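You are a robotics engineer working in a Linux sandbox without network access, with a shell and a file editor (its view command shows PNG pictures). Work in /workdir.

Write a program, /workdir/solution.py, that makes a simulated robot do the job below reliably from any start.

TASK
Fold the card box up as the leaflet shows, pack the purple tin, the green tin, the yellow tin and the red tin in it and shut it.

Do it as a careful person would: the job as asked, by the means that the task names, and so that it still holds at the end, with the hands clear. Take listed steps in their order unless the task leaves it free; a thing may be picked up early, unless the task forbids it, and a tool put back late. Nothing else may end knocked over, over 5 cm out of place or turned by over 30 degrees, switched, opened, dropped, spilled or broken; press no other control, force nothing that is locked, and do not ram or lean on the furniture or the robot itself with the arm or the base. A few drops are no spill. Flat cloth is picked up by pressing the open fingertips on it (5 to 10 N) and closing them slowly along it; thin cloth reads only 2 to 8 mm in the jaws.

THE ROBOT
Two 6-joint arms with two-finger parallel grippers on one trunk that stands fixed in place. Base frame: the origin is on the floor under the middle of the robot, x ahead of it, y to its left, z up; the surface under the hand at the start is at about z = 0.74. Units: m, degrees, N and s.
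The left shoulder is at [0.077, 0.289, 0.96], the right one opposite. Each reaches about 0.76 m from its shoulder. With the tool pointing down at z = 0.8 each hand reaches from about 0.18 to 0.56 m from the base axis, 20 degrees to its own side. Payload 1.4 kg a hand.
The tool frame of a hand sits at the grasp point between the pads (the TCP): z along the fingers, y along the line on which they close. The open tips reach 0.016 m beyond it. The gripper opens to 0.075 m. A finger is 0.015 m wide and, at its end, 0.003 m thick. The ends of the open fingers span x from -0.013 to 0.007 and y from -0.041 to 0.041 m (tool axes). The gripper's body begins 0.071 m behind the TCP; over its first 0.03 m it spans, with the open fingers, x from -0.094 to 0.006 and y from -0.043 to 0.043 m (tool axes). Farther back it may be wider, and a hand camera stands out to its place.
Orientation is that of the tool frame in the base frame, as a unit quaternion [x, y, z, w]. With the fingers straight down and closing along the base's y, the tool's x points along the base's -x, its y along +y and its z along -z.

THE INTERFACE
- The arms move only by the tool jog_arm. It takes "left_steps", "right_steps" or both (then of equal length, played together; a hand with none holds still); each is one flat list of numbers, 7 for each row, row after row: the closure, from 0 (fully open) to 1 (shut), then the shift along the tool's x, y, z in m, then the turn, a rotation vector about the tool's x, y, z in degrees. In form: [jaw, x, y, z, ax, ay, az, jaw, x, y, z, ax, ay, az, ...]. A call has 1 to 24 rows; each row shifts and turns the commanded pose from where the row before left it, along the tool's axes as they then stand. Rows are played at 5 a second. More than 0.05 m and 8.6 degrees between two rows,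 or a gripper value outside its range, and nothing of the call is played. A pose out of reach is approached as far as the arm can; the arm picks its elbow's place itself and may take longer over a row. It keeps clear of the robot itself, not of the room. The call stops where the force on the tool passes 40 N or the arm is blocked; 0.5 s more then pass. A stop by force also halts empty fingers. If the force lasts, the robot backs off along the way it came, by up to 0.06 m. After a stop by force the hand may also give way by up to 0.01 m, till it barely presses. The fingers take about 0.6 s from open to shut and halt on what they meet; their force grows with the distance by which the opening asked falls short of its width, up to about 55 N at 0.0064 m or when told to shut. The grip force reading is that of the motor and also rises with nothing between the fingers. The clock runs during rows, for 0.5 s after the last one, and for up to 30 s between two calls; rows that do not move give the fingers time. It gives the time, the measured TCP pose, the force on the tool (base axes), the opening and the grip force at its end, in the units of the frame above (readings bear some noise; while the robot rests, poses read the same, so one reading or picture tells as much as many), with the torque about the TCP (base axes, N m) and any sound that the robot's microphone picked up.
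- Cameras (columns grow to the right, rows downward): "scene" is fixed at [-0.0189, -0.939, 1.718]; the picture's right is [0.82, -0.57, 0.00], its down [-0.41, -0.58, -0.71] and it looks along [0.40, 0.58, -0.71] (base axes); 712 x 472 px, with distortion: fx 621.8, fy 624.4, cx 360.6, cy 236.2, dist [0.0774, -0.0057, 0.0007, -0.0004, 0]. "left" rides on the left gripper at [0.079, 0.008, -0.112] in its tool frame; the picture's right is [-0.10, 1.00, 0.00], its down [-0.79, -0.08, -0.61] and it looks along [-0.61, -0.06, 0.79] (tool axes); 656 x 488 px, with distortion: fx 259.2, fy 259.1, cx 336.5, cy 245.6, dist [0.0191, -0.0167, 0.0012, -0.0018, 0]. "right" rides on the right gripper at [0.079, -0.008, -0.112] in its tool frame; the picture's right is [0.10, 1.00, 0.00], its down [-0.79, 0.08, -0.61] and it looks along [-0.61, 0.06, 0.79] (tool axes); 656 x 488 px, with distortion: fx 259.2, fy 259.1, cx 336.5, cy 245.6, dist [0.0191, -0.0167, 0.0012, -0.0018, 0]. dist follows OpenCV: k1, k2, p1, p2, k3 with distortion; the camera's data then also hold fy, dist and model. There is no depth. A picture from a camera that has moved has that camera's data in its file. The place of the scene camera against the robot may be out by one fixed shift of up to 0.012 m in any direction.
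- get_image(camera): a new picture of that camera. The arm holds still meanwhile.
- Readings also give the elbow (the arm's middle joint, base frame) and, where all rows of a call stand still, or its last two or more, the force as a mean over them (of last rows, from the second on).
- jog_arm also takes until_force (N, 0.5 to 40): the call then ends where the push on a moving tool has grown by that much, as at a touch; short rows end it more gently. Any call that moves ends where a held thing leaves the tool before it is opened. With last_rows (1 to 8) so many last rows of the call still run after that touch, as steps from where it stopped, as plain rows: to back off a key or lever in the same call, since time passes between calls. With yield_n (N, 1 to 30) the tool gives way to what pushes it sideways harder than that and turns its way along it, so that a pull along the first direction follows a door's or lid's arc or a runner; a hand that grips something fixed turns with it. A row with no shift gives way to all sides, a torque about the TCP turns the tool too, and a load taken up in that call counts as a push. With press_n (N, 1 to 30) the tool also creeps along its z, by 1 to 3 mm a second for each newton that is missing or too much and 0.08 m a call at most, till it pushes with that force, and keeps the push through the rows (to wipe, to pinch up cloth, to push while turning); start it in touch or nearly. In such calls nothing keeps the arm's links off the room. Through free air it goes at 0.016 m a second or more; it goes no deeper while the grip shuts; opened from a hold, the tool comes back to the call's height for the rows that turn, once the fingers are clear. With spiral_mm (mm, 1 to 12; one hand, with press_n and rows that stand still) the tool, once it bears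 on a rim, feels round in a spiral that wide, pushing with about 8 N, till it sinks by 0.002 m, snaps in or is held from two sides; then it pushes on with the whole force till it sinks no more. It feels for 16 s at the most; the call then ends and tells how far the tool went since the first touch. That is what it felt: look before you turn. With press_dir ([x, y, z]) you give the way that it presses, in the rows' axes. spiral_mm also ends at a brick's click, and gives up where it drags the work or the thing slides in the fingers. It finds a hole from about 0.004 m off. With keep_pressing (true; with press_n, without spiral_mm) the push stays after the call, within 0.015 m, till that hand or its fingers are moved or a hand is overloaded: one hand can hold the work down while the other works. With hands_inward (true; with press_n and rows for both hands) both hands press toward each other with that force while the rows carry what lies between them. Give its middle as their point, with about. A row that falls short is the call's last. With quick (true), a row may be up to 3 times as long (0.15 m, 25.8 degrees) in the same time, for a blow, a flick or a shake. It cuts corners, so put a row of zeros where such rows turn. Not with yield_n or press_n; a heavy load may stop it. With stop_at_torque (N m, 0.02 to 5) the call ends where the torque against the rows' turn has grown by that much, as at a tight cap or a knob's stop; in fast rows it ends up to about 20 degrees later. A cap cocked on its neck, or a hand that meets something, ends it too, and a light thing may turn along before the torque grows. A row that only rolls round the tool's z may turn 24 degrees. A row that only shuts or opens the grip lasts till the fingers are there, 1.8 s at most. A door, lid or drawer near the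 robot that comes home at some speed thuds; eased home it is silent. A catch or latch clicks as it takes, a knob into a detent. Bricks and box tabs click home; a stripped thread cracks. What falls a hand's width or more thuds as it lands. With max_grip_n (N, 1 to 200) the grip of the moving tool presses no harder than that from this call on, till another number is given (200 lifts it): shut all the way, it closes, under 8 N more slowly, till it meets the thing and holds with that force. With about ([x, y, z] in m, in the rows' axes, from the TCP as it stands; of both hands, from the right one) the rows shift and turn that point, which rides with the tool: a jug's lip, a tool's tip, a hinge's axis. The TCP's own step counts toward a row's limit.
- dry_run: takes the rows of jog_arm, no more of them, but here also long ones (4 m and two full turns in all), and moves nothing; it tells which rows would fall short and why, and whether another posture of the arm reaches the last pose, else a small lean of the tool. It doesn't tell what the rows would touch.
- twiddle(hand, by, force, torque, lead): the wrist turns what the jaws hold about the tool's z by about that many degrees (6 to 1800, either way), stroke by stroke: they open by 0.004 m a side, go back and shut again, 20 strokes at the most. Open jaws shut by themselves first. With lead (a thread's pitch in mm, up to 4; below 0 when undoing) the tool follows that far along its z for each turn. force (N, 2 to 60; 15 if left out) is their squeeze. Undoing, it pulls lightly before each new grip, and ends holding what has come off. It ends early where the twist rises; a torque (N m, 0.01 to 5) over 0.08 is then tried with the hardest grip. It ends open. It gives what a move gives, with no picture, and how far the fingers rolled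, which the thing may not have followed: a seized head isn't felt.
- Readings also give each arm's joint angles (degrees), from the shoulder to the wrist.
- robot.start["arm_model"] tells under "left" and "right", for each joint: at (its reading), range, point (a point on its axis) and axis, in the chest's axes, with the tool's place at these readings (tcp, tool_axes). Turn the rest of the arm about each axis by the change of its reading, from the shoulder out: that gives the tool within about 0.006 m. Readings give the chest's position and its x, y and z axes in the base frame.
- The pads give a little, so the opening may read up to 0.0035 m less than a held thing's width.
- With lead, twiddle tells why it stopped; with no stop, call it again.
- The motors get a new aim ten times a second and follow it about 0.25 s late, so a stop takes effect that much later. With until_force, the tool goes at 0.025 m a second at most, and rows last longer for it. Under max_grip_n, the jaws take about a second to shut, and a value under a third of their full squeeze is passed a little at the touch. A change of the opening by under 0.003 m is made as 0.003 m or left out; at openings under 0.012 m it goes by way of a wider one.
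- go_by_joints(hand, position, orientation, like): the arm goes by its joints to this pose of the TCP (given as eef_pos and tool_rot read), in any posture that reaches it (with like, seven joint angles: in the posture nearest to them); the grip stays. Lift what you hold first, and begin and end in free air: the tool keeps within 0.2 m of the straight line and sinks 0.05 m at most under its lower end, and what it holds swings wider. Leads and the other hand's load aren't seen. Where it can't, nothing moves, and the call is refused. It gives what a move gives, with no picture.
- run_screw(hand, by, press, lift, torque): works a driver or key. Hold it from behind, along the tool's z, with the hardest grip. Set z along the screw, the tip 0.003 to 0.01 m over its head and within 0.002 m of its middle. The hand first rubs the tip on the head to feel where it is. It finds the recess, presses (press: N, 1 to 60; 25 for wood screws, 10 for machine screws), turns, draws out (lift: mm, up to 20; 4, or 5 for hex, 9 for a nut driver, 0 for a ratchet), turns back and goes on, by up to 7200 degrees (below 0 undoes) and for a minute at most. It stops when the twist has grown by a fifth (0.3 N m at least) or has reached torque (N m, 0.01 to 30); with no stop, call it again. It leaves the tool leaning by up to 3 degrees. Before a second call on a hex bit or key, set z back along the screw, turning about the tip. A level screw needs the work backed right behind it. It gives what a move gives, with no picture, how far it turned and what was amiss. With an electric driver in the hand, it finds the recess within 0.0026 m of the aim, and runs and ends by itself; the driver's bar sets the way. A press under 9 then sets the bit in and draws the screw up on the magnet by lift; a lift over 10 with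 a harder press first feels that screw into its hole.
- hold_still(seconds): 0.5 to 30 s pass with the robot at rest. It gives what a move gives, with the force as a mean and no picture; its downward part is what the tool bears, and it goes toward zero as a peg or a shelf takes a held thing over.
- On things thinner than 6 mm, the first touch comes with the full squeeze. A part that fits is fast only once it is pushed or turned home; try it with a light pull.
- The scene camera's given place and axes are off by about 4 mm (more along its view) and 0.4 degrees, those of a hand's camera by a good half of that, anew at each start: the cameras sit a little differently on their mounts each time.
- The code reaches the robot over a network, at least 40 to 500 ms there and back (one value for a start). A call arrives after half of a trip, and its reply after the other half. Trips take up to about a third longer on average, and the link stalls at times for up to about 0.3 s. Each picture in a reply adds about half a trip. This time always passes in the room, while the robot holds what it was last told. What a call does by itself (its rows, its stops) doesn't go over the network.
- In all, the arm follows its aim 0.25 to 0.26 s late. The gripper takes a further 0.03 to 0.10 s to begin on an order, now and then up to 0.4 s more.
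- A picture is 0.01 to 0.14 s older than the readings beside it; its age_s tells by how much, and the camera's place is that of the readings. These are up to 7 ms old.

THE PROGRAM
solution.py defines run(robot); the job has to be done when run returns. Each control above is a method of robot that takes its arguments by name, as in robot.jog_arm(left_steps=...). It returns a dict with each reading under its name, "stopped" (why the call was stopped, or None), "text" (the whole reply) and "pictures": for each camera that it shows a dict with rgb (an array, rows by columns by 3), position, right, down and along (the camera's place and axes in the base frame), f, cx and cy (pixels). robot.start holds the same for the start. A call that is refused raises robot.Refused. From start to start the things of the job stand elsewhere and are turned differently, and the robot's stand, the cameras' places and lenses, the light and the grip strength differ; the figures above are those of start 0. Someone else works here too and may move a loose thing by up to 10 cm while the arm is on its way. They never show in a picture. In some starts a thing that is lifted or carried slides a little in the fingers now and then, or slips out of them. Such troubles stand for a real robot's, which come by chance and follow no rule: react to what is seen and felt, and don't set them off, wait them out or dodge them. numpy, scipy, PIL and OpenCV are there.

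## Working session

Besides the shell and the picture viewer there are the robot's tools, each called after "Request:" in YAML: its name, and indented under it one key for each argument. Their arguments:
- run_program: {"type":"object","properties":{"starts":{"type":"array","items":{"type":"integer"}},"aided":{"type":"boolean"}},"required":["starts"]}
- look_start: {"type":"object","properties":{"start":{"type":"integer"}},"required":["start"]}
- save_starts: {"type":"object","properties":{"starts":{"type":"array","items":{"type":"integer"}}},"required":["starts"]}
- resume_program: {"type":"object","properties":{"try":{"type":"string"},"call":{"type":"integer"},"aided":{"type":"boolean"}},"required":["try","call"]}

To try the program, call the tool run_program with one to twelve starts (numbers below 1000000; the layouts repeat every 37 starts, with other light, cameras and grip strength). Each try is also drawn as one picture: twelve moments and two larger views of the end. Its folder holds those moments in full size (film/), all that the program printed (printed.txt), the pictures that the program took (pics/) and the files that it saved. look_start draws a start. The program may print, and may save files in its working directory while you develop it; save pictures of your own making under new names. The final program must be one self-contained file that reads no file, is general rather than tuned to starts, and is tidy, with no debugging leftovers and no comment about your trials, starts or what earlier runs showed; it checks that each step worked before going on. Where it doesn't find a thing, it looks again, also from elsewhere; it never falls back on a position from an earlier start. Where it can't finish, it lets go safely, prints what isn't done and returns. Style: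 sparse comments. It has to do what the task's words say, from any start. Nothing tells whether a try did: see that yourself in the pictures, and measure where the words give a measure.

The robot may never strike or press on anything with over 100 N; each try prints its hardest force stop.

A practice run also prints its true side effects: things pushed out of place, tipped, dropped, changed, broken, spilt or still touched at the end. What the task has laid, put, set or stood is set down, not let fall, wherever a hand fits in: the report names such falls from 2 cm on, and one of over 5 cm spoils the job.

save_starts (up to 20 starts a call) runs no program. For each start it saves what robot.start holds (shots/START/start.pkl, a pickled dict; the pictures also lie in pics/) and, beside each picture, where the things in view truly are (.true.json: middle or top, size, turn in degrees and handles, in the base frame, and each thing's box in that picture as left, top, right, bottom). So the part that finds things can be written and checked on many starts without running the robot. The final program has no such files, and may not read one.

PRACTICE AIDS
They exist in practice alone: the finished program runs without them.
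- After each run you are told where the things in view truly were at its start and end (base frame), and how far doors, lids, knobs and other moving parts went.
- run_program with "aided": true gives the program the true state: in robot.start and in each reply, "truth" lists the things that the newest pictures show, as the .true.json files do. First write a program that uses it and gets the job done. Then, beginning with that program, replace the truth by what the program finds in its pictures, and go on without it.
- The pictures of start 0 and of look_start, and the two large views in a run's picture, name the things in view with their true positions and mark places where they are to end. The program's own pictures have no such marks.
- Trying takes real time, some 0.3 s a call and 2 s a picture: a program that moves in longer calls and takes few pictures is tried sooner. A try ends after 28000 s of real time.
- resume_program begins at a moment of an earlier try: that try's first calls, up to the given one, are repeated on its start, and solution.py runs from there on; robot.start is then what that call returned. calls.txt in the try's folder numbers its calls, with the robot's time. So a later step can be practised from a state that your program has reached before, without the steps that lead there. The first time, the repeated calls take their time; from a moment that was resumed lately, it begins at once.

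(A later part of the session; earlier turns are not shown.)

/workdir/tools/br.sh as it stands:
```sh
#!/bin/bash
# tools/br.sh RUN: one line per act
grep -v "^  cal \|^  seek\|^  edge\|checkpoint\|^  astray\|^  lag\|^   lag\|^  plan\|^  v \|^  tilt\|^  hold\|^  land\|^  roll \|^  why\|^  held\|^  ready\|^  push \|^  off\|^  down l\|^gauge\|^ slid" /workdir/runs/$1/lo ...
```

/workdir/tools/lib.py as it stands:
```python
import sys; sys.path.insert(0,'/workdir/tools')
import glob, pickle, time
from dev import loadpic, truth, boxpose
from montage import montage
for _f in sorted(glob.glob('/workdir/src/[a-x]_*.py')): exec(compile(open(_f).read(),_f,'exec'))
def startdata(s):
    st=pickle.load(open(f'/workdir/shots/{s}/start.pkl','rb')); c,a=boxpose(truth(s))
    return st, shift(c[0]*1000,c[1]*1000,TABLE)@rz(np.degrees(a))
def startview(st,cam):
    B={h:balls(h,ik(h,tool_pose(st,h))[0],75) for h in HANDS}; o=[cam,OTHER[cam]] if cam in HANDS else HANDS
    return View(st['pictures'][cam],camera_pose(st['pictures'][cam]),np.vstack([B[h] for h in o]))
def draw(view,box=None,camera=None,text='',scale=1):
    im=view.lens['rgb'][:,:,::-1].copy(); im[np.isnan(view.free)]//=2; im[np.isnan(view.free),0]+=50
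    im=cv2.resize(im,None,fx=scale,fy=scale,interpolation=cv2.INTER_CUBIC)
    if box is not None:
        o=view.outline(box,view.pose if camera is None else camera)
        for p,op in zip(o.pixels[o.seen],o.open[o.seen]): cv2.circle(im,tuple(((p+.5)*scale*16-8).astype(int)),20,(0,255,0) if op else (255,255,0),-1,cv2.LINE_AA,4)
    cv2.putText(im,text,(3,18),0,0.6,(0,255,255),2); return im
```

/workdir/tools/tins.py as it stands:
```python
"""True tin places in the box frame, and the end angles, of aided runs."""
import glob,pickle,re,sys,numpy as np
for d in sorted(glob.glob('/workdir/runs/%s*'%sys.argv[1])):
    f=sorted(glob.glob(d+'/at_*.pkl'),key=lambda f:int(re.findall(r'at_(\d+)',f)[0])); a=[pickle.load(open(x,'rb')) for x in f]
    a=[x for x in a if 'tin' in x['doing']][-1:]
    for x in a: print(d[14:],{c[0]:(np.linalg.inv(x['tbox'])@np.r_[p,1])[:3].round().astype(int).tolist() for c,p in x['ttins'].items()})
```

Request:
run_program:
  starts: [122,125,127,128,129,130]
  aided: true

```text
start 122: the program ran to its end; ended at 1465 s after 815 calls; force stops 0; side effects: none; picture: runs/110_start122/film.png
truly, at the start (base frame, m): card box middle [0.396, -0.121, 0.741], turned -169.0 degrees; purple tin middle [0.284, 0.178, 0.75], turned -14.0 degrees; card box inside top [0.396, -0.122, 0.743], turned -169.0 degrees; green tin middle [0.363, 0.2, 0.75], turned 90.0 degrees; yellow tin middle [0.461, 0.212, 0.75], turned -76.0 degrees; red tin middle [0.564, 0.185, 0.75], turned -73.0 degrees; card box right front ear middle [0.264, -0.032, 0.741], turned to -0.0 degrees (shut 90.0, open 0.0); card box right side middle [0.286, -0.143, 0.741], turned to 0.0 degrees (shut 90.0, open 0.0); card box front wall middle [0.374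, -0.01, 0.741], turned to -0.0 degrees (shut 90.0, open 0.0); card box wall top middle [0.368, 0.018, 0.741], turned to -0.0 degrees (shut 90.0, open 0.0); card box inner wall middle [0.363, 0.046, 0.741], turned to 0.0 degrees (shut 90.0, open 0.0); card box right back ear middle [0.308, -0.252, 0.741], turned to 0.0 degrees (shut 90.0, open 0.0); card box left front ear middle [0.484, 0.012, 0.741], turned to -0.0 degrees (shut 90.0, open 0.0); card box back wall middle [0.418, -0.231, 0.741], turned to -0.0 degrees (shut 90.0, open 0.0); card box left side middle [0.506, -0.098, 0.741], turned to -0.0 degrees (shut 90.0, open 0.0); card box left back ear middle [0.528, -0.208, 0.741], turned to 0.0 degrees (shut 90.0, open 0.0)
truly, at the end (base frame, m): card box wall top middle [0.404, 0.108, 0.792], turned to 92.0 degrees (shut 90.0, open 0.0); card box front wall middle [0.404, 0.111, 0.767], turned to 89.4 degrees (shut 90.0, open 0.0); card box inner wall middle [0.404, 0.104, 0.767], turned to 87.2 degrees (shut 90.0, open 0.0); card box lid flap middle [0.403, 0.099, 0.765], turned to 85.4 degrees (shut 90.0, open 0.0); card box right back ear middle [0.333, -0.054, 0.767], turned to 89.5 degrees (shut 90.0, open 0.0); card box back wall middle [0.39, -0.063, 0.767], turned to 87.9 degrees (shut 90.0, open 0.0); card box right side middle [0.311, 0.031, 0.767], turned to 89.6 degrees (shut 90.0, open 0.0); card box right lid wing middle [0.317, 0.027, 0.769], turned to 95.2 degrees (shut 90.0, open 0.0); card box lid middle [0.397, 0.017, 0.789], turned to 94.4 degrees (shut 90.0, open 0.0); bronze sculpture middle [0.337, -0.703, 1.132], turned 180.0 degrees; card box left side middle [0.484, 0.017, 0.767], turned to 89.6 degrees (shut 90.0, open 0.0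); box leaflet middle [0.667, -0.112, 0.873], turned -91.0 degrees
truly, parts that move: card box right front ear turns from 90 (shut) to 0 (open) degrees: -0 at the start, -33.5 to 154 on the way, 89.6 at the end; card box right side turns from 90 (shut) to 0 (open) degrees: 0 at the start, 0 to 148.2 on the way, 89.6 at the end; card box front wall turns from 90 (shut) to 0 (open) degrees: -0 at the start, -7.8 to 90.6 on the way, 89.4 at the end; card box wall top turns from 90 (shut) to 0 (open) degrees: -0 at the start, -0 to 94.2 on the way, 92 at the end; card box inner wall turns from 90 (shut) to 0 (open) degrees: 0 at the start, 0 to 123 on the way, 87.2 at the end; card box right back ear turns from 90 (shut) to 0 (open) degrees: 0 at the start, -33.4 to 158.2 on the way, 89.5 at the end; card box left front ear turns from 90 (shut) to 0 (open) degrees: -0 at the start, -24.9 to 157.4 on the way, 89.6 at the end; card box back wall turns from 90 (shut) to 0 (open) degrees: -0 at the start, -0.8 to 90.8 on the way, 87.9 at the end
fold the near front ear: the left hand is held up

start 125: the program ran to its end; ended at 1802 s after 856 calls; force stops 1, the hardest at 40 N; side effects: none; picture: runs/110_start125/film.png
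truly, at the start (base frame, m): card box middle [0.42, -0.063, 0.741], turned 176.0 degrees; purple tin middle [0.335, 0.222, 0.75], turned -83.0 degrees; card box inside top [0.42, -0.065, 0.743], turned 176.0 degrees; green tin middle [0.441, 0.177, 0.75], turned -104.0 degrees; yellow tin middle [0.526, 0.185, 0.75], turned -70.0 degrees; red tin middle [0.612, 0.214, 0.75], turned 82.0 degrees; card box right side middle [0.308, -0.056, 0.741], turned to 0.0 degrees (shut 90.0, open 0.0); card box right back ear middle [0.301, -0.168, 0.741], turned to 0.0 degrees (shut 90.0, open 0.0); card box inner wall middle [0.431, 0.106, 0.741], turned to -0.0 degrees (shut 90.0, open 0.0); card box back wall middle [0.413, -0.175, 0.741], turned to -0.0 degrees (shut 90.0, open 0.0); card box right front ear middle [0.315, 0.056, 0.741], turned to -0.0 degrees (shut 90.0, open 0.0); card box wall top middle [0.429, 0.078, 0.741], turned to -0.0 degrees (shut 90.0, open 0.0); card box front wall middle [0.427, 0.049, 0.741], turned to -0.0 degrees (shut 90.0, open 0.0); card box right lid wing middle [0.304, -0.279, 0.741], turned to 0.0 degrees (shut 90.0, open 0.0); card box left side middle [0.532, -0.07, 0.741], turned to 0.0 degrees (shut 90.0, open 0.0); card box lid middle [0.406, -0.282, 0.741], turned to 0.0 degrees (shut 90.0, open 0.0)
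truly, at the end (base frame, m): card box wall top middle [0.396, 0.115, 0.792], turned to 93.5 degrees (shut 90.0, open 0.0); card box front wall middle [0.395, 0.119, 0.767], turned to 89.5 degrees (shut 90.0, open 0.0); card box inner wall middle [0.396, 0.112, 0.767], turned to 85.7 degrees (shut 90.0, open 0.0); card box lid flap middle [0.396, 0.107, 0.765], turned to 85.1 degrees (shut 90.0, open 0.0); card box right back ear middle [0.351, -0.056, 0.767], turned to 89.5 degrees (shut 90.0, open 0.0); card box back wall middle [0.409, -0.055, 0.767], turned to 87.7 degrees (shut 90.0, open 0.0); card box right side middle [0.316, 0.025, 0.767], turned to 89.6 degrees (shut 90.0, open 0.0); card box right lid wing middle [0.323, 0.021, 0.769], turned to 96.5 degrees (shut 90.0, open 0.0); card box lid middle [0.403, 0.025, 0.789], turned to 94.6 degrees (shut 90.0, open 0.0); card box left side middle [0.488, 0.039, 0.767], turned to 90.1 degrees (shut 90.0, open 0.0); bronze sculpture middle [0.387, -0.702, 1.132], turned -180.0 degrees
truly, parts that move: card box right side turns from 90 (shut) to 0 (open) degrees: 0 at the start, 0 to 141.2 on the way, 89.6 at the end; card box right back ear turns from 90 (shut) to 0 (open) degrees: 0 at the start, -13.7 to 155 on the way, 89.5 at the end; card box inner wall turns from 90 (shut) to 0 (open) degrees: -0 at the start, -0.1 to 123.7 on the way, 85.7 at the end; card box back wall turns from 90 (shut) to 0 (open) degrees: -0 at the start, -0.2 to 90.7 on the way, 87.7 at the end; card box right front ear turns from 90 (shut) to 0 (open) degrees: -0 at the start, -13.7 to 160.7 on the way, 89.6 at the end; card box wall top turns from 90 (shut) to 0 (open) degrees: -0 at the start, -0 to 94.9 on the way, 93.5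 at the end; card box front wall turns from 90 (shut) to 0 (open) degrees: -0 at the start, -1.9 to 90.6 on the way, 89.5 at the end; card box right lid wing turns from 90 (shut) to 0 (open) degrees: 0 at the start, 0 to 172 on the way, 96.5 at the end
STOP right stopped in row 2 (right hand): the force on the tool passed its limit at 40 N (the readings are from after the stop); the commanded pose is now the me
fold the near wing: the right arm was stopped

start 127: the program ran to its end; ended at 1558 s after 822 calls; force stops 0; side effects: none; picture: runs/110_start127/film.png
truly, at the start (base frame, m): card box middle [0.389, -0.022, 0.741], turned 168.0 degrees; purple tin middle [0.276, 0.256, 0.75], turned -160.0 degrees; card box inside top [0.389, -0.023, 0.743], turned 168.0 degrees; green tin middle [0.383, 0.234, 0.75], turned 102.0 degrees; yellow tin middle [0.47, 0.227, 0.75], turned -70.0 degrees; red tin middle [0.569, 0.267, 0.75], turned -89.0 degrees; card box right side middle [0.279, 0.002, 0.741], turned to 0.0 degrees (shut 90.0, open 0.0); card box right front ear middle [0.303, 0.112, 0.741], turned to -0.0 degrees (shut 90.0, open 0.0); card box right back ear middle [0.256, -0.108, 0.741], turned to 0.0 degrees (shut 90.0, open 0.0); card box front wall middle [0.412, 0.088, 0.741], turned to -0.0 degrees (shut 90.0, open 0.0); card box back wall middle [0.366, -0.132, 0.741], turned to -0.0 degrees (shut 90.0, open 0.0); card box inner wall middle [0.424, 0.144, 0.741], turned to -0.0 degrees (shut 90.0, open 0.0); card box wall top middle [0.418, 0.116, 0.741], turned to -0.0 degrees (shut 90.0, open 0.0); card box right lid wing middle [0.243, -0.218, 0.741], turned to 0.0 degrees (shut 90.0, open 0.0); card box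 left side middle [0.499, -0.045, 0.741], turned to 0.0 degrees (shut 90.0, open 0.0); card box lid middle [0.343, -0.236, 0.741], turned to 0.0 degrees (shut 90.0, open 0.0)
truly, at the end (base frame, m): card box middle [0.383, 0.043, 0.741], turned 178.0 degrees; card box inside top [0.383, 0.041, 0.743], turned 178.0 degrees; card box right front ear middle [0.329, 0.128, 0.767], turned to 89.6 degrees (shut 90.0, open 0.0); card box wall top middle [0.386, 0.126, 0.792], turned to 93.5 degrees (shut 90.0, open 0.0); card box front wall middle [0.386, 0.13, 0.767], turned to 89.5 degrees (shut 90.0, open 0.0); card box inner wall middle [0.386, 0.122, 0.767], turned to 85.6 degrees (shut 90.0, open 0.0); card box lid flap middle [0.386, 0.118, 0.765], turned to 85.1 degrees (shut 90.0, open 0.0); card box right side middle [0.297, 0.046, 0.767], turned to 89.6 degrees (shut 90.0, open 0.0); card box right lid wing middle [0.303, 0.041, 0.769], turned to 94.9 degrees (shut 90.0, open 0.0); card box lid middle [0.383, 0.036, 0.789], turned to 94.6 degrees (shut 90.0, open 0.0); card box right back ear middle [0.322, -0.039, 0.767], turned to 89.5 degrees (shut 90.0, open 0.0); bronze sculpture middle [0.337, -0.653, 1.132], turned 180.0 degrees; card box back wall middle [0.38, -0.045, 0.767], turned to 87.7 degrees (shut 90.0, open 0.0); card box left lid wing middle [0.463, 0.035, 0.769], turned to 94.5 degrees (shut 90.0, open 0.0); card box left side middle [0.47, 0.04, 0.767], turned to 90.1 degrees (shut 90.0, open 0.0)
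truly, parts that move: card box right side turns from 90 (shut) to 0 (open) degrees: 0 at the start, 0 to 145.5 on the way, 89.6 at the end; card box right front ear turns from 90 (shut) to 0 (open) degrees: -0 at the start, -25 to 159.6 on the way, 89.6 at the end; card box right back ear turns from 90 (shut) to 0 (open) degrees: 0 at the start, -25 to 157.5 on the way, 89.5 at the end; card box front wall turns from 90 (shut) to 0 (open) degrees: -0 at the start, -3 to 90.5 on the way, 89.5 at the end; card box back wall turns from 90 (shut) to 0 (open) degrees: -0 at the start, -0.5 to 90.9 on the way, 87.7 at the end; card box inner wall turns from 90 (shut) to 0 (open) degrees: -0 at the start, -0 to 125.3 on the way, 85.6 at the end; card box wall top turns from 90 (shut) to 0 (open) degrees: -0 at the start, -0 to 94.9 on the way, 93.5 at the end; card box right lid wing turns from 90 (shut) to 0 (open) degrees: 0 at the start, 0 to 171.8 on the way, 94.9 at the end
pack the yellow tin: the tin is not in the fingers

start 128: the program ran to its end; ended at 1486 s after 883 calls; force stops 0; side effects: none; picture: runs/110_start128/film.png
truly, at the start (base frame, m): card box middle [0.355, -0.048, 0.741], turned 159.0 degrees; purple tin middle [0.254, 0.282, 0.75], turned -169.0 degrees; card box inside top [0.354, -0.05, 0.743], turned 159.0 degrees; green tin middle [0.359, 0.261, 0.75], turned -102.0 degrees; yellow tin middle [0.271, 0.175, 0.75], turned -1.0 degrees; red tin middle [0.525, 0.246, 0.75], turned 35.0 degrees; card box right side middle [0.25, -0.009, 0.741], turned to -0.0 degrees (shut 90.0, open 0.0); card box right front ear middle [0.289, 0.097, 0.741], turned to -0.0 degrees (shut 90.0, open 0.0); card box right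 back ear middle [0.21, -0.113, 0.741], turned to 0.0 degrees (shut 90.0, open 0.0); card box front wall middle [0.394, 0.057, 0.741], turned to -0.0 degrees (shut 90.0, open 0.0); card box wall top middle [0.404, 0.084, 0.741], turned to -0.0 degrees (shut 90.0, open 0.0); card box back wall middle [0.315, -0.153, 0.741], turned to -0.0 degrees (shut 90.0, open 0.0); card box inner wall middle [0.414, 0.111, 0.741], turned to -0.0 degrees (shut 90.0, open 0.0); card box left side middle [0.46, -0.087, 0.741], turned to -0.0 degrees (shut 90.0, open 0.0); card box left front ear middle [0.499, 0.018, 0.741], turned to -0.0 degrees (shut 90.0, open 0.0); card box right lid wing middle [0.181, -0.221, 0.741], turned to 0.0 degrees (shut 90.0, open 0.0)
truly, at the end (base frame, m): card box wall top middle [0.382, 0.131, 0.792], turned to 91.4 degrees (shut 90.0, open 0.0); card box front wall middle [0.382, 0.135, 0.767], turned to 89.4 degrees (shut 90.0, open 0.0); card box inner wall middle [0.382, 0.127, 0.767], turned to 87.8 degrees (shut 90.0, open 0.0); card box lid flap middle [0.382, 0.123, 0.765], turned to 85.8 degrees (shut 90.0, open 0.0); card box right side middle [0.295, 0.049, 0.767], turned to 89.6 degrees (shut 90.0, open 0.0); card box right lid wing middle [0.3, 0.044, 0.769], turned to 91.8 degrees (shut 90.0, open 0.0); card box lid middle [0.381, 0.041, 0.789], turned to 94.1 degrees (shut 90.0, open 0.0); bronze sculpture middle [0.337, -0.653, 1.132], turned 180.0 degrees; card box right back ear middle [0.323, -0.035, 0.767], turned to 89.5 degrees (shut 90.0, open 0.0); card box back wall middle [0.381, -0.04, 0.767], turned to 88.2 degrees (shut 90.0, open 0.0); card box left side middle [0.468, 0.047, 0.767], turned to 89.6 degrees (shut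 90.0, open 0.0)
truly, parts that move: card box right side turns from 90 (shut) to 0 (open) degrees: -0 at the start, -0 to 149.5 on the way, 89.6 at the end; card box right front ear turns from 90 (shut) to 0 (open) degrees: -0 at the start, -37.8 to 159 on the way, 89.6 at the end; card box right back ear turns from 90 (shut) to 0 (open) degrees: 0 at the start, -37.7 to 155.6 on the way, 89.5 at the end; card box front wall turns from 90 (shut) to 0 (open) degrees: -0 at the start, -0.1 to 90.6 on the way, 89.4 at the end; card box wall top turns from 90 (shut) to 0 (open) degrees: -0 at the start, -0 to 94.6 on the way, 91.4 at the end; card box back wall turns from 90 (shut) to 0 (open) degrees: -0 at the start, -0.3 to 90.6 on the way, 88.2 at the end; card box inner wall turns from 90 (shut) to 0 (open) degrees: -0 at the start, -0 to 123.5 on the way, 87.8 at the end; card box left side turns from 90 (shut) to 0 (open) degrees: -0 at the start, -0 to 144.6 on the way, 89.6 at the end
fold the front wall: the left hand is held up
pack the purple tin: the purple tin is not where it should be

start 129: the program ran to its end; ended at 1613 s after 913 calls; force stops 2, the hardest at 43 N; side effects: none; picture: runs/110_start129/film.png
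truly, at the start (base frame, m): card box middle [0.31, -0.141, 0.741], turned 150.0 degrees; purple tin middle [0.287, 0.154, 0.75], turned 80.0 degrees; card box inside top [0.309, -0.143, 0.743], turned 150.0 degrees; green tin middle [0.393, 0.128, 0.75], turned -84.0 degrees; yellow tin middle [0.488, 0.058, 0.75], turned -176.0 degrees; red tin middle [0.518, 0.169, 0.75], turned -91.0 degrees; card box back wall middle [0.254, -0.239, 0.741], turned to -0.0 degrees (shut 90.0, open 0.0); card box right side middle [0.213, -0.085, 0.741], turned to 0.0 degrees (shut 90.0, open 0.0); card box left side middle [0.407, -0.197, 0.741], turned to -0.0 degrees (shut 90.0, open 0.0); card box front wall middle [0.366, -0.044, 0.741], turned to -0.0 degrees (shut 90.0, open 0.0); card box right front ear middle [0.269, 0.012, 0.741], turned to -0.0 degrees (shut 90.0, open 0.0); card box wall top middle [0.38, -0.019, 0.741], turned to -0.0 degrees (shut 90.0, open 0.0); card box right back ear middle [0.157, -0.182, 0.741], turned to 0.0 degrees (shut 90.0, open 0.0); card box left back ear middle [0.351, -0.294, 0.741], turned to 0.0 degrees (shut 90.0, open 0.0); card box inner wall middle [0.394, 0.005, 0.741], turned to -0.0 degrees (shut 90.0, open 0.0); card box left front ear middle [0.463, -0.1, 0.741], turned to -0.0 degrees (shut 90.0, open 0.0)
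truly, at the end (base frame, m): card box middle [0.34, -0.049, 0.741], turned -169.0 degrees; card box right back ear middle [0.299, -0.142, 0.767], turned to 89.5 degrees (shut 90.0, open 0.0); card box back wall middle [0.357, -0.135, 0.767], turned to 87.7 degrees (shut 90.0, open 0.0); card box lid middle [0.341, -0.056, 0.79], turned to 94.2 degrees (shut 90.0, open 0.0); card box right lid wing middle [0.262, -0.068, 0.77], turned to 95.2 degrees (shut 90.0, open 0.0); card box right side middle [0.255, -0.065, 0.767], turned to 89.6 degrees (shut 90.0, open 0.0); card box wall top middle [0.324, 0.033, 0.793], turned to 86.3 degrees (shut 90.0, open 0.0); card box front wall middle [0.324, 0.036, 0.767], turned to 89.5 degrees (shut 90.0, open 0.0); card box left front ear middle [0.381, 0.044, 0.767], turned to 89.6 degrees (shut 90.0, open 0.0); card box inner wall middle [0.325, 0.029, 0.768], turned to 92.9 degrees (shut 90.0, open 0.0); card box left lid wing middle [0.42, -0.038, 0.77], turned to 95.1 degrees (shut 90.0, open 0.0); card box lid flap middle [0.326, 0.025, 0.766], turned to 85.6 degrees (shut 90.0, open 0.0); card box left side middle [0.425, -0.032, 0.767], turned to 89.6 degrees (shut 90.0, open 0.0); box leaflet middle [0.631, -0.158, 0.873], turned -90.0 degrees; bronze sculpture middle [0.287, -0.753, 1.132], turned 180.0 degrees
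truly, parts that move: card box back wall turns from 90 (shut) to 0 (open) degrees: -0 at the start, -0.6 to 90.7 on the way, 87.7 at the end; card box right side turns from 90 (shut) to 0 (open) degrees: 0 at the start, 0 to 150.2 on the way, 89.6 at the end; card box left side turns from 90 (shut) to 0 (open) degrees: -0 at the start, -0 to 148.4 on the way, 89.6 at the end; card box front wall turns from 90 (shut) to 0 (open) degrees: -0 at the start, -1.8 to 90.5 on the way, 89.5 at the end; card box right front ear turns from 90 (shut) to 0 (open) degrees: -0 at the start, -40.9 to 156.4 on the way, 89.6 at the end; card box wall top turns from 90 (shut) to 0 (open) degrees: -0 at the start, -0 to 91.6 on the way, 86.3 at the end; card box right back ear turns from 90 (shut) to 0 (open) degrees: 0 at the start, -40.9 to 157.1 on the way, 89.5 at the end; card box left back ear turns from 90 (shut) to 0 (open) degrees: 0 at the start, -33.2 to 161.9 on the way, 89.5 at the end
STOP right stopped in row 7 (left hand): the force on the tool passed its limit at 40 N (the readings are from after the stop); the commanded pose is now the mea
fold the near side: the right arm was stopped
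STOP right stopped in row 6 (right hand): the force on the tool passed its limit at 43 N (the readings are from after the stop); the commanded pose is now the me
fold the near side: the right arm was stopped

start 130: the program ran to its end; ended at 1459 s after 824 calls; force stops 0; side effects: yellow tin was let fall 4 cm into its place; picture: runs/110_start130/film.png
truly, at the start (base frame, m): card box middle [0.428, -0.162, 0.741], turned 169.0 degrees; purple tin middle [0.35, 0.146, 0.75], turned 103.0 degrees; card box inside top [0.427, -0.164, 0.743], turned 169.0 degrees; green tin middle [0.436, 0.158, 0.75], turned -106.0 degrees; yellow tin middle [0.525, 0.144, 0.75], turned -69.0 degrees; red tin middle [0.622, 0.143, 0.75], turned -102.0 degrees; card box right side middle [0.318, -0.141, 0.741], turned to 0.0 degrees (shut 90.0, open 0.0); card box right front ear middle [0.339, -0.031, 0.741], turned to -0.0 degrees (shut 90.0, open 0.0); card box inner wall middle [0.46, 0.004, 0.741], turned to -0.0 degrees (shut 90.0, open 0.0); card box wall top middle [0.454, -0.024, 0.741], turned to -0.0 degrees (shut 90.0, open 0.0); card box right back ear middle [0.297, -0.251, 0.741], turned to 0.0 degrees (shut 90.0, open 0.0); card box front wall middle [0.449, -0.052, 0.741], turned to -0.0 degrees (shut 90.0, open 0.0); card box back wall middle [0.407, -0.273, 0.741], turned to -0.0 degrees (shut 90.0, open 0.0); card box left front ear middle [0.559, -0.073, 0.741], turned to -0.0 degrees (shut 90.0, open 0.0); card box right lid wing middle [0.286, -0.362, 0.741], turned to 0.0 degrees (shut 90.0, open 0.0); card box left side middle [0.538, -0.184, 0.741], turned to 0.0 degrees (shut 90.0, open 0.0)
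truly, at the end (base frame, m): card box middle [0.38, 0.005, 0.741], turned 172.0 degrees; card box right front ear middle [0.335, 0.096, 0.767], turned to 89.6 degrees (shut 90.0, open 0.0); card box wall top middle [0.392, 0.087, 0.793], turned to 87.8 degrees (shut 90.0, open 0.0); card box right back ear middle [0.31, -0.069, 0.767], turned to 89.6 degrees (shut 90.0, open 0.0); card box back wall middle [0.367, -0.081, 0.767], turned to 89.9 degrees (shut 90.0, open 0.0); card box front wall middle [0.393, 0.09, 0.767], turned to 89.4 degrees (shut 90.0, open 0.0); card box inner wall middle [0.392, 0.083, 0.768], turned to 91.4 degrees (shut 90.0, open 0.0); card box right side middle [0.294, 0.017, 0.767], turned to 89.5 degrees (shut 90.0, open 0.0); card box right lid wing middle [0.299, 0.014, 0.769], turned to 92.6 degrees (shut 90.0, open 0.0); card box lid middle [0.379, 0.0, 0.789], turned to 92.4 degrees (shut 90.0, open 0.0); card box left side middle [0.466, -0.008, 0.767], turned to 89.5 degrees (shut 90.0, open 0.0)
truly, parts that move: card box right side turns from 90 (shut) to 0 (open) degrees: 0 at the start, 0 to 143.1 on the way, 89.5 at the end; card box right front ear turns from 90 (shut) to 0 (open) degrees: -0 at the start, -18.9 to 156.7 on the way, 89.6 at the end; card box inner wall turns from 90 (shut) to 0 (open) degrees: -0 at the start, -0 to 124.6 on the way, 91.4 at the end; card box wall top turns from 90 (shut) to 0 (open) degrees: -0 at the start, -0 to 91.8 on the way, 87.8 at the end; card box right back ear turns from 90 (shut) to 0 (open) degrees: 0 at the start, -18.9 to 156.9 on the way, 89.6 at the end; card box front wall turns from 90 (shut) to 0 (open) degrees: -0 at the start, -0.1 to 90.6 on the way, 89.4 at the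 end; card box back wall turns from 90 (shut) to 0 (open) degrees: -0 at the start, -0.1 to 90.6 on the way, 89.9 at the end; card box left front ear turns from 90 (shut) to 0 (open) degrees: -0 at the start, -15.1 to 153.3 on the way, 89.6 at the end
pack the yellow tin: the tin is not in the fingers
```

```bash
cd /workdir; for s in 122 125 127 128 129 130; do python3 tools/tins.py 110_start$s; done; tools/br.sh 110_start130 "pack the" 200; grep -n -A22 "== pack the yellow" runs/110_start130/log.txt | cut -c1-170 | head -60;  grep -n -A14 "== pack the yellow" runs/110_start127/log.txt | cut -c1-170 | head -40
```

```text
110_start122 {'p': [-32, -36, 3], 'g': [35, -34, 3], 'y': [37, 28, 3], 'r': [-38, 26, 3]}
110_start125 {'p': [-36, -37, 3], 'g': [31, -34, 3], 'y': [-36, 23, 3], 'r': [38, 29, 3]}
110_start127 {'p': [-37, -36, 3], 'g': [33, 26, 3], 'y': [-36, 25, 3], 'r': [33, -38, 3]}
110_start128 {'p': [-35, -37, 3], 'g': [34, 27, 3], 'y': [32, -35, 3], 'r': [-35, 25, 3]}
110_start129 {'p': [-41, -37, 3], 'g': [38, -34, 3], 'y': [-42, 26, 3], 'r': [33, 26, 3]}
110_start130 {'p': [-39, -38, 3], 'g': [36, -40, 3], 'y': [24, 48, 3], 'r': [-35, 23, 3]}

== pack the purple tin | tin purple 0.66 [4.9 2.9] | tin purple 0.70 [3.7 0.6]
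== pack the green tin | tin green 0.24 [1.8 1.6] | tin green 0.33 [5 2.2]
== pack the yellow tin | tin yellow 0.51 [4.9 -0.6] |pack the yellow tin: the tin is not in the fingers | I #735 l 229/289 
== pack the red tin | arrange 0.08 -> 0.31 8 ('near side', array([380., 4]), -10) | I #751 l 238/257  | tin red 0.25 [0.9 2.2] | tin red 0.29 [2.8 5 ]
== shut the lid | swept l[0 90 42] F[-1 -0 1] r[-20 -23 79] F[2 2 -3] nbe=90 back=90 lid=70 | pushed l[-1 72 60] F[1 -2 2] r[-21 -24 81] F[-1 3 -8] nbe=90 tuck=106 | home l[-1 115 58] F[-2 0 0] r[-21 -20 54] F[0 4 -17] nbe=90 lid=92 tuck=88 fbe=90 | I #822 r 156/162 80/80 back=89/90 lid=91/92 tuck=88/88 | end nbe=90 {'ns': 90, 'nfe': 90, 'inner': 91, 'top': 88, 'nbe': 90, 'front': 89, 'back': 90, 'ffe': 90, 'nw': 93, 'fs': 90, 'lid': 92, 'tuck': 88, 'fw': 94, 'fbe': 90}
271:== pack the yellow tin
272-  plan move the yellow tin 0.68 cost 0.07 left
273-  roll [-52.5] tilt [-6] spin 0.0 to [-37.  27.   3.]
274-  tin yellow 0.51 [ 4.9 -0.6]
275- slid left stopped in row 8 (le
276-pack the yellow tin: the tin is not in the fingers
277-  astray left True [ 0.   0.1 -0.5 -0.   0.2  0. ]
278-  astray left False [ 0.   0.1 -0.5 -0.   0.2  0. ]
279-  inspect #735 left 229/289 fix [ 1.1  1.2 -0.4] d(-4 -1 0.7) 
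280-  seek yellow tin [ 480. -153.] 0.00
281-  seek yellow tin [ 251. -599.] 0.00
282-  seek yellow tin [411.  36.] 0.31
283-  checkpoint 739 cpu 128
284-== pack the red tin
285-  arrange 0.08 -> 0.31 8 ('near side', array([380.,   4.]), -10)
286-  plan slide the box 1.50 cost 0.00 left
287-  astray right True [-0.1 -0.   0.2 -0.2  0.5  0.5]
288-  astray right False [-0.   0.1  0.1 -0.2  0.2  0.4]
289-  look #744 left 105/129 fix [-2.7 -0.2 -0.3] d(-2 -1 0.5) front=91/89
290-  inspect #751 left 238/257 fix [ 3.1 -2.1  0.4] d(-4 -1 0.3) 
291-  plan move the red tin 0.52 cost 0.57 left
292-  roll [-105.] tilt [-30] spin 75.0 to [-37.  27.   3.]
293-  tin red 0.25 [0.9 2.2]
271:== pack the yellow tin
272-  plan move the yellow tin 0.76 cost 0.38 left
273-  roll [-52.5] tilt [-30] spin 0.0 to [ 35. -36.   3.]
274-  tin yellow 0.37 [3.1 0.9]
275- slid left stopped in row 6 (le
276-pack the yellow tin: the tin is not in the fingers
277-  astray right True [ 0.2 -0.5  0.1  0.  -0.1  0.7]
278-  astray right False [ 0.  -0.4  0.4 -0.  -0.1  0.6]
279-  inspect #718 right 221/243 fix [ 1.3  0.7 -0.2] d(-2 -0 0.3) inner=89/86
280-  seek yellow tin [429. -49.] 0.00
281-  astray left True [ 0.1 -0.2  0.2  0.2 -0.5  0.3]
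282-  astray left False [ 0.1 -0.1  0.2  0.2 -0.4  0.3]
283-  seek yellow tin [474. 232.] 0.70
284-  checkpoint 723 cpu 161
285:== pack the yellow tin
286-  plan move the yellow tin 0.47 cost 0.19 left
287-  roll [-60.] tilt [0] spin -15.0 to [-37.  27.   3.]
288-  tin yellow 0.70 [2.1 0.8]
289-  held w 54.3
290-  look #730 left 83/126 fix [-1.9  0.2 -0.1] d(-0 -0 0.1) inner=89/86
291-  land left -2.5 F -0.2 -> -5.4 [-0.5 -2.1  0.2] sag 1.1
292-  tin yellow 0.61 [ 1.4 -0.2]
293-  checkpoint 738 cpu 163
294-== pack the red tin
295-  plan move the red tin 0.77 cost 0.38 left
296-  roll [-52.5] tilt [-30] spin 0.0 to [ 35. -36.   3.]
297-  tin red 0.46 [0.5 3. ]
298-  held w 54.5
299-  look #745 left 69/107 fix [ 1.5 -1.   0.8] d(-2 0 0.2) inner=90/86 fw=91/95
```

```bash
cd /workdir; ls runs/110_start130 | grep -v "^see_\|^at_"; sed -n 722,736p runs/110_start130/calls.txt | cut -c1-260; ls runs/110_start130/pics | tail -30 | tr '\n' ' '; echo; sed -n 706,716p runs/110_start127/calls.txt | cut -c1-260; cat tools/see.py | head -30
```

```text
calls.txt
film
film.png
log.txt
pics
printed.txt
solution.py
722 1300.1 s jog_arm
723 1300.2 s get_image
724 1302.8 s jog_arm
725 1305.8 s jog_arm
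726 1307.9 s jog_arm
727 1311.2 s jog_arm
728 1312.4 s jog_arm
729 1314.3 s jog_arm
730 1315.5 s jog_arm
731 1317.2 s jog_arm
732 1320.7 s jog_arm
733 1321.6 s go_by_joints
734 1322.6 s jog_arm
735 1322.7 s get_image
736 1328.1 s jog_arm
817_left.json 817_left.png 819_right.json 819_right.png 821_left.json 821_left.png 840_left.json 840_left.png 845_left.json 845_left.png 848_left.json 848_left.png 851_left.json 851_left.png 854_left.json 854_left.png 857_left.json 857_left.png 861_left.json 861_left.png 865_left.json 865_left.png 867_left.json 867_left.png 871_left.json 871_left.png 875_right.json 875_right.png 877_scene.json 877_scene.png 
706 1367.1 s jog_arm
707 1367.3 s get_image
708 1370.0 s jog_arm
709 1373.2 s jog_arm
710 1375.5 s jog_arm
711 1376.9 s jog_arm
712 1379.0 s jog_arm
713 1380.4 s jog_arm
714 1382.2 s jog_arm
715 1386.0 s jog_arm
716 1387.0 s go_by_joints
"""Replays saved looks. load(path) -> (job-like, view, data)."""
exec(open('/workdir/tools/lib.py').read())
def load(path):
    d=pickle.load(open(path,'rb')); v=View.__new__(View); v.lens=dict(d['lens'],rgb=cv2.imdecode(d['jpg'],1)); v.pose=d['pose']; v.top=d['top']
    h,w=v.lens['rgb'].shape[:2]; v.free=np.where(np.unpackbits(d['free'])[:h*w].reshape(h,w),1,np.nan).astype(np.float32)
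    g=Job.__new__(Job); g.box=Box(*d['box']); g.top=d['top']; return g,v,d
def show(v,fit,text='',scale=1,box=None):
    im=v.lens['rgb'][:,:,::-1].copy(); im=(255*(im/np.percentile(im,99.5)).clip(0,1)**0.8).astype(np.uint8); im[np.isnan(v.free),0]//=2
    im=cv2.resize(im,None,fx=scale,fy=scale,interpolation=cv2.INTER_CUBIC)
    if fit is not None:
        o=v.outline(box or fit.box,fit.camera)
        for p,m in zip(o.pixels[o.seen],fit.matched[o.seen]): cv2.circle(im,tuple(((p+.5)*scale*16-8).astype(int)),20,(0,255,0) if m else (0,0,255),-1,cv2.LINE_AA,4)
    cv2.putText(im,text,(3,18),0,0.6,(0,255,255),2); return im
def redo(g,v,d):
    return g.measure(v,d['scans']) if d['kind']=='inspect' else fit_box(v,g.box,CAMERA+PLACE,g.doubts())
if __name__=='__main__':
    ims=[]
    for a in sys.argv[2:]:
        g,v,d=load(glob.glob('/workdir/runs/%s/see_%04d.pkl'%(sys.argv[1],int(a)))[0]); ims.append(show(v,redo(g,v,d) if d['kind']!='tin' else None,a))
    ims+=[ims[0]*0]*(len(ims)%2); cv2.imwrite('/workdir/tmp/m.png',np.vstack([np.hstack(ims[i:i+2]) for i in range(0,len(ims),2)]))
```

```bash
cd /workdir; grep -n -B12 -A5 "^STOP" runs/110_start129/log.txt | cut -c1-220; echo ======; grep -n -B10 -A5 "^STOP" runs/110_start125/log.txt | cut -c1-220
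```

```text
65-  v -25 facing -1 cant 12 most 32
66-  look #143 right 53/57 fix [-3.2 -5.3  1.8] d(1 4 -0.2) 
67-  land right -2.5 F -1.3 -> -10.1 [0.1 2.9 1.9] sag 0.9
68-  u -18.2 [65. 65.  0. 65. 64. 63. 63. 62. 61. 60.] d(-0 4 -0.1) ns=45 fs=85
69-  inspect #163 right 151/161 44/44 fix [ 0.3  3.2 -3.2] d(-1 2 -0.2) ns=16/18 nfe=-1/0 nbe=1/0 fs=82/85
70-  checkpoint 163 cpu 36
71-== fold the near side
72-  plan fold the near side 1.24 cost 0.99 work 1.31 hold 1.40 gap 1.24
73-  v [30.] facing [1] lean [-8] cant [-10] wide [1]
74-  look #165 right 47/61 fix [-3.2  1.6 -0.2] d(1 1 -0.2) fs=82/85
75-  land left -5 F -1.4 -> -7.2 [ 0.4 -3.1 -0.2] sag 2.4
76-  hold left [34. 52.  4.] tilt 35 [ -3.  -0. -25.]
77:STOP right stopped in row 7 (left hand): the force on the tool passed its limit at 40 N (the readings are from after the stop); the commanded pose is now the measured one
78-  at call 176 ['until1776', 'perform1790', 'act1855', 'sweep1415'] q [ 13.   7. 159.  -6.  -6. 108.] now [ 13.   7. 160.  -1.  -8. 107.] trunk 3.99 F [ 0.  1. -1.] w 75
79-fold the near side: the right arm was stopped
80-  astray left True [ -6.    2.3 -16.6  21.6 -12.5  -4.2]
81-  astray left False [ 0.   0.5 -0.4  0.2 -0.  -0.2]
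82-  astray right True [ 0.3 -0.1 -0.2  0.5 -0.  -0. ]
83-  astray right False [ 0.3 -0.2  0.1  0.1 -0.   0.3]
84-  inspect #187 right 150/158 43/43 fix [ 3.8 -1.4 -3.5] d(-1 -1 -0.3) ns=16/19 nfe=-1/0 nbe=2/0 fs=82/85
85-  checkpoint 187 cpu 39
86-== fold the near side
87-  plan fold the near side 0.85 cost 0.87 work 0.85 hold 0.95 gap 1.05
88-  v [30.] facing [1] lean [-15] cant [-10] wide [1]
89-  look #189 right 49/66 fix [-2.2  1.7  0.4] d(2 -1 -0.1) ns=15/19 fs=82/85
90-  land left -5 F -0.9 -> -5.8 [-1.6  0.6  0.1] sag 2.0
91-  hold left [ 9. 58.  3.] tilt 12 [ -2.   3. -26.]
92:STOP right stopped in row 6 (right hand): the force on the tool passed its limit at 43 N (the readings are from after the stop); the commanded pose is now the measured one
93-  at call 200 ['until1776', 'perform1790', 'act1855', 'sweep1415'] q [ 14.   4. 165. -16.  -5. 108.] now [ 14.   4. 166.  -6.  -7. 107.] trunk 2.74 F [ -1.   4. -13.] w 75
94-fold the near side: the right arm was stopped
95-  astray left True [-2.5  1.1 -4.7  6.8 -4.9 -2.9]
96-  astray left False [-0.1  0.5 -0.5  0.2 -0.6 -0.8]
97-  astray right True [ 0.1 -0.5  0.2  0.4  0.3 -0.7]
======
213-  checkpoint 570 cpu 137
214-== fold the near wing
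215-  arrange -2.50 -> 0.42 4 ('near side', array([400.,  28.]), 5)
216-  plan slide the box 1.50 cost 0.00 left
217-  look #572 left 117/156 fix [ 0.5 -4.1  0.1] d(-2 2 0.9) top=90/94 inner=89/85
218-  inspect #579 left 125/165 fix [0.8 2.3 0.1] d(-4 -2 0.9) front=92/90 top=90/94 inner=89/85 nbe=81/84
219-  plan start the near wing 1.50 cost 0.00 right
220-  v 0 facing -1 cant 0 most 27
221-  look #582 right 62/69 fix [-1.2 -2.  -0.1] d(-1 -1 0.6) top=90/94 nbe=81/84
222-  land right -2.5 F -1.3 -> -5.8 [ 1.2  0.3 -1.4] sag 1.1
223:STOP right stopped in row 2 (right hand): the force on the tool passed its limit at 40 N (the readings are from after the stop); the commanded pose is now the measured one
224-  at call 590 ['perform1790', 'act1852', 'pry1350', 'bear1336'] q [ 28.  27. 133.  25.  -9. -65.] now [ 28.  25. 132.  19.  -0. -66.] trunk 4.21 F [ -2.  -3. -16.] w 71
225-fold the near wing: the right arm was stopped
226-  astray right True [ 0.7 -1.  -0.1 -0.8  0.4  1. ]
227-  astray right False [ 0.3 -0.2  0.  -0.   0.3  0.6]
228-  inspect #598 right 205/250 21/21 fix [-2.   1.1  0.1] d(-1 -1 0.7) top=90/94 nw=-0/0 fw=93/97
```

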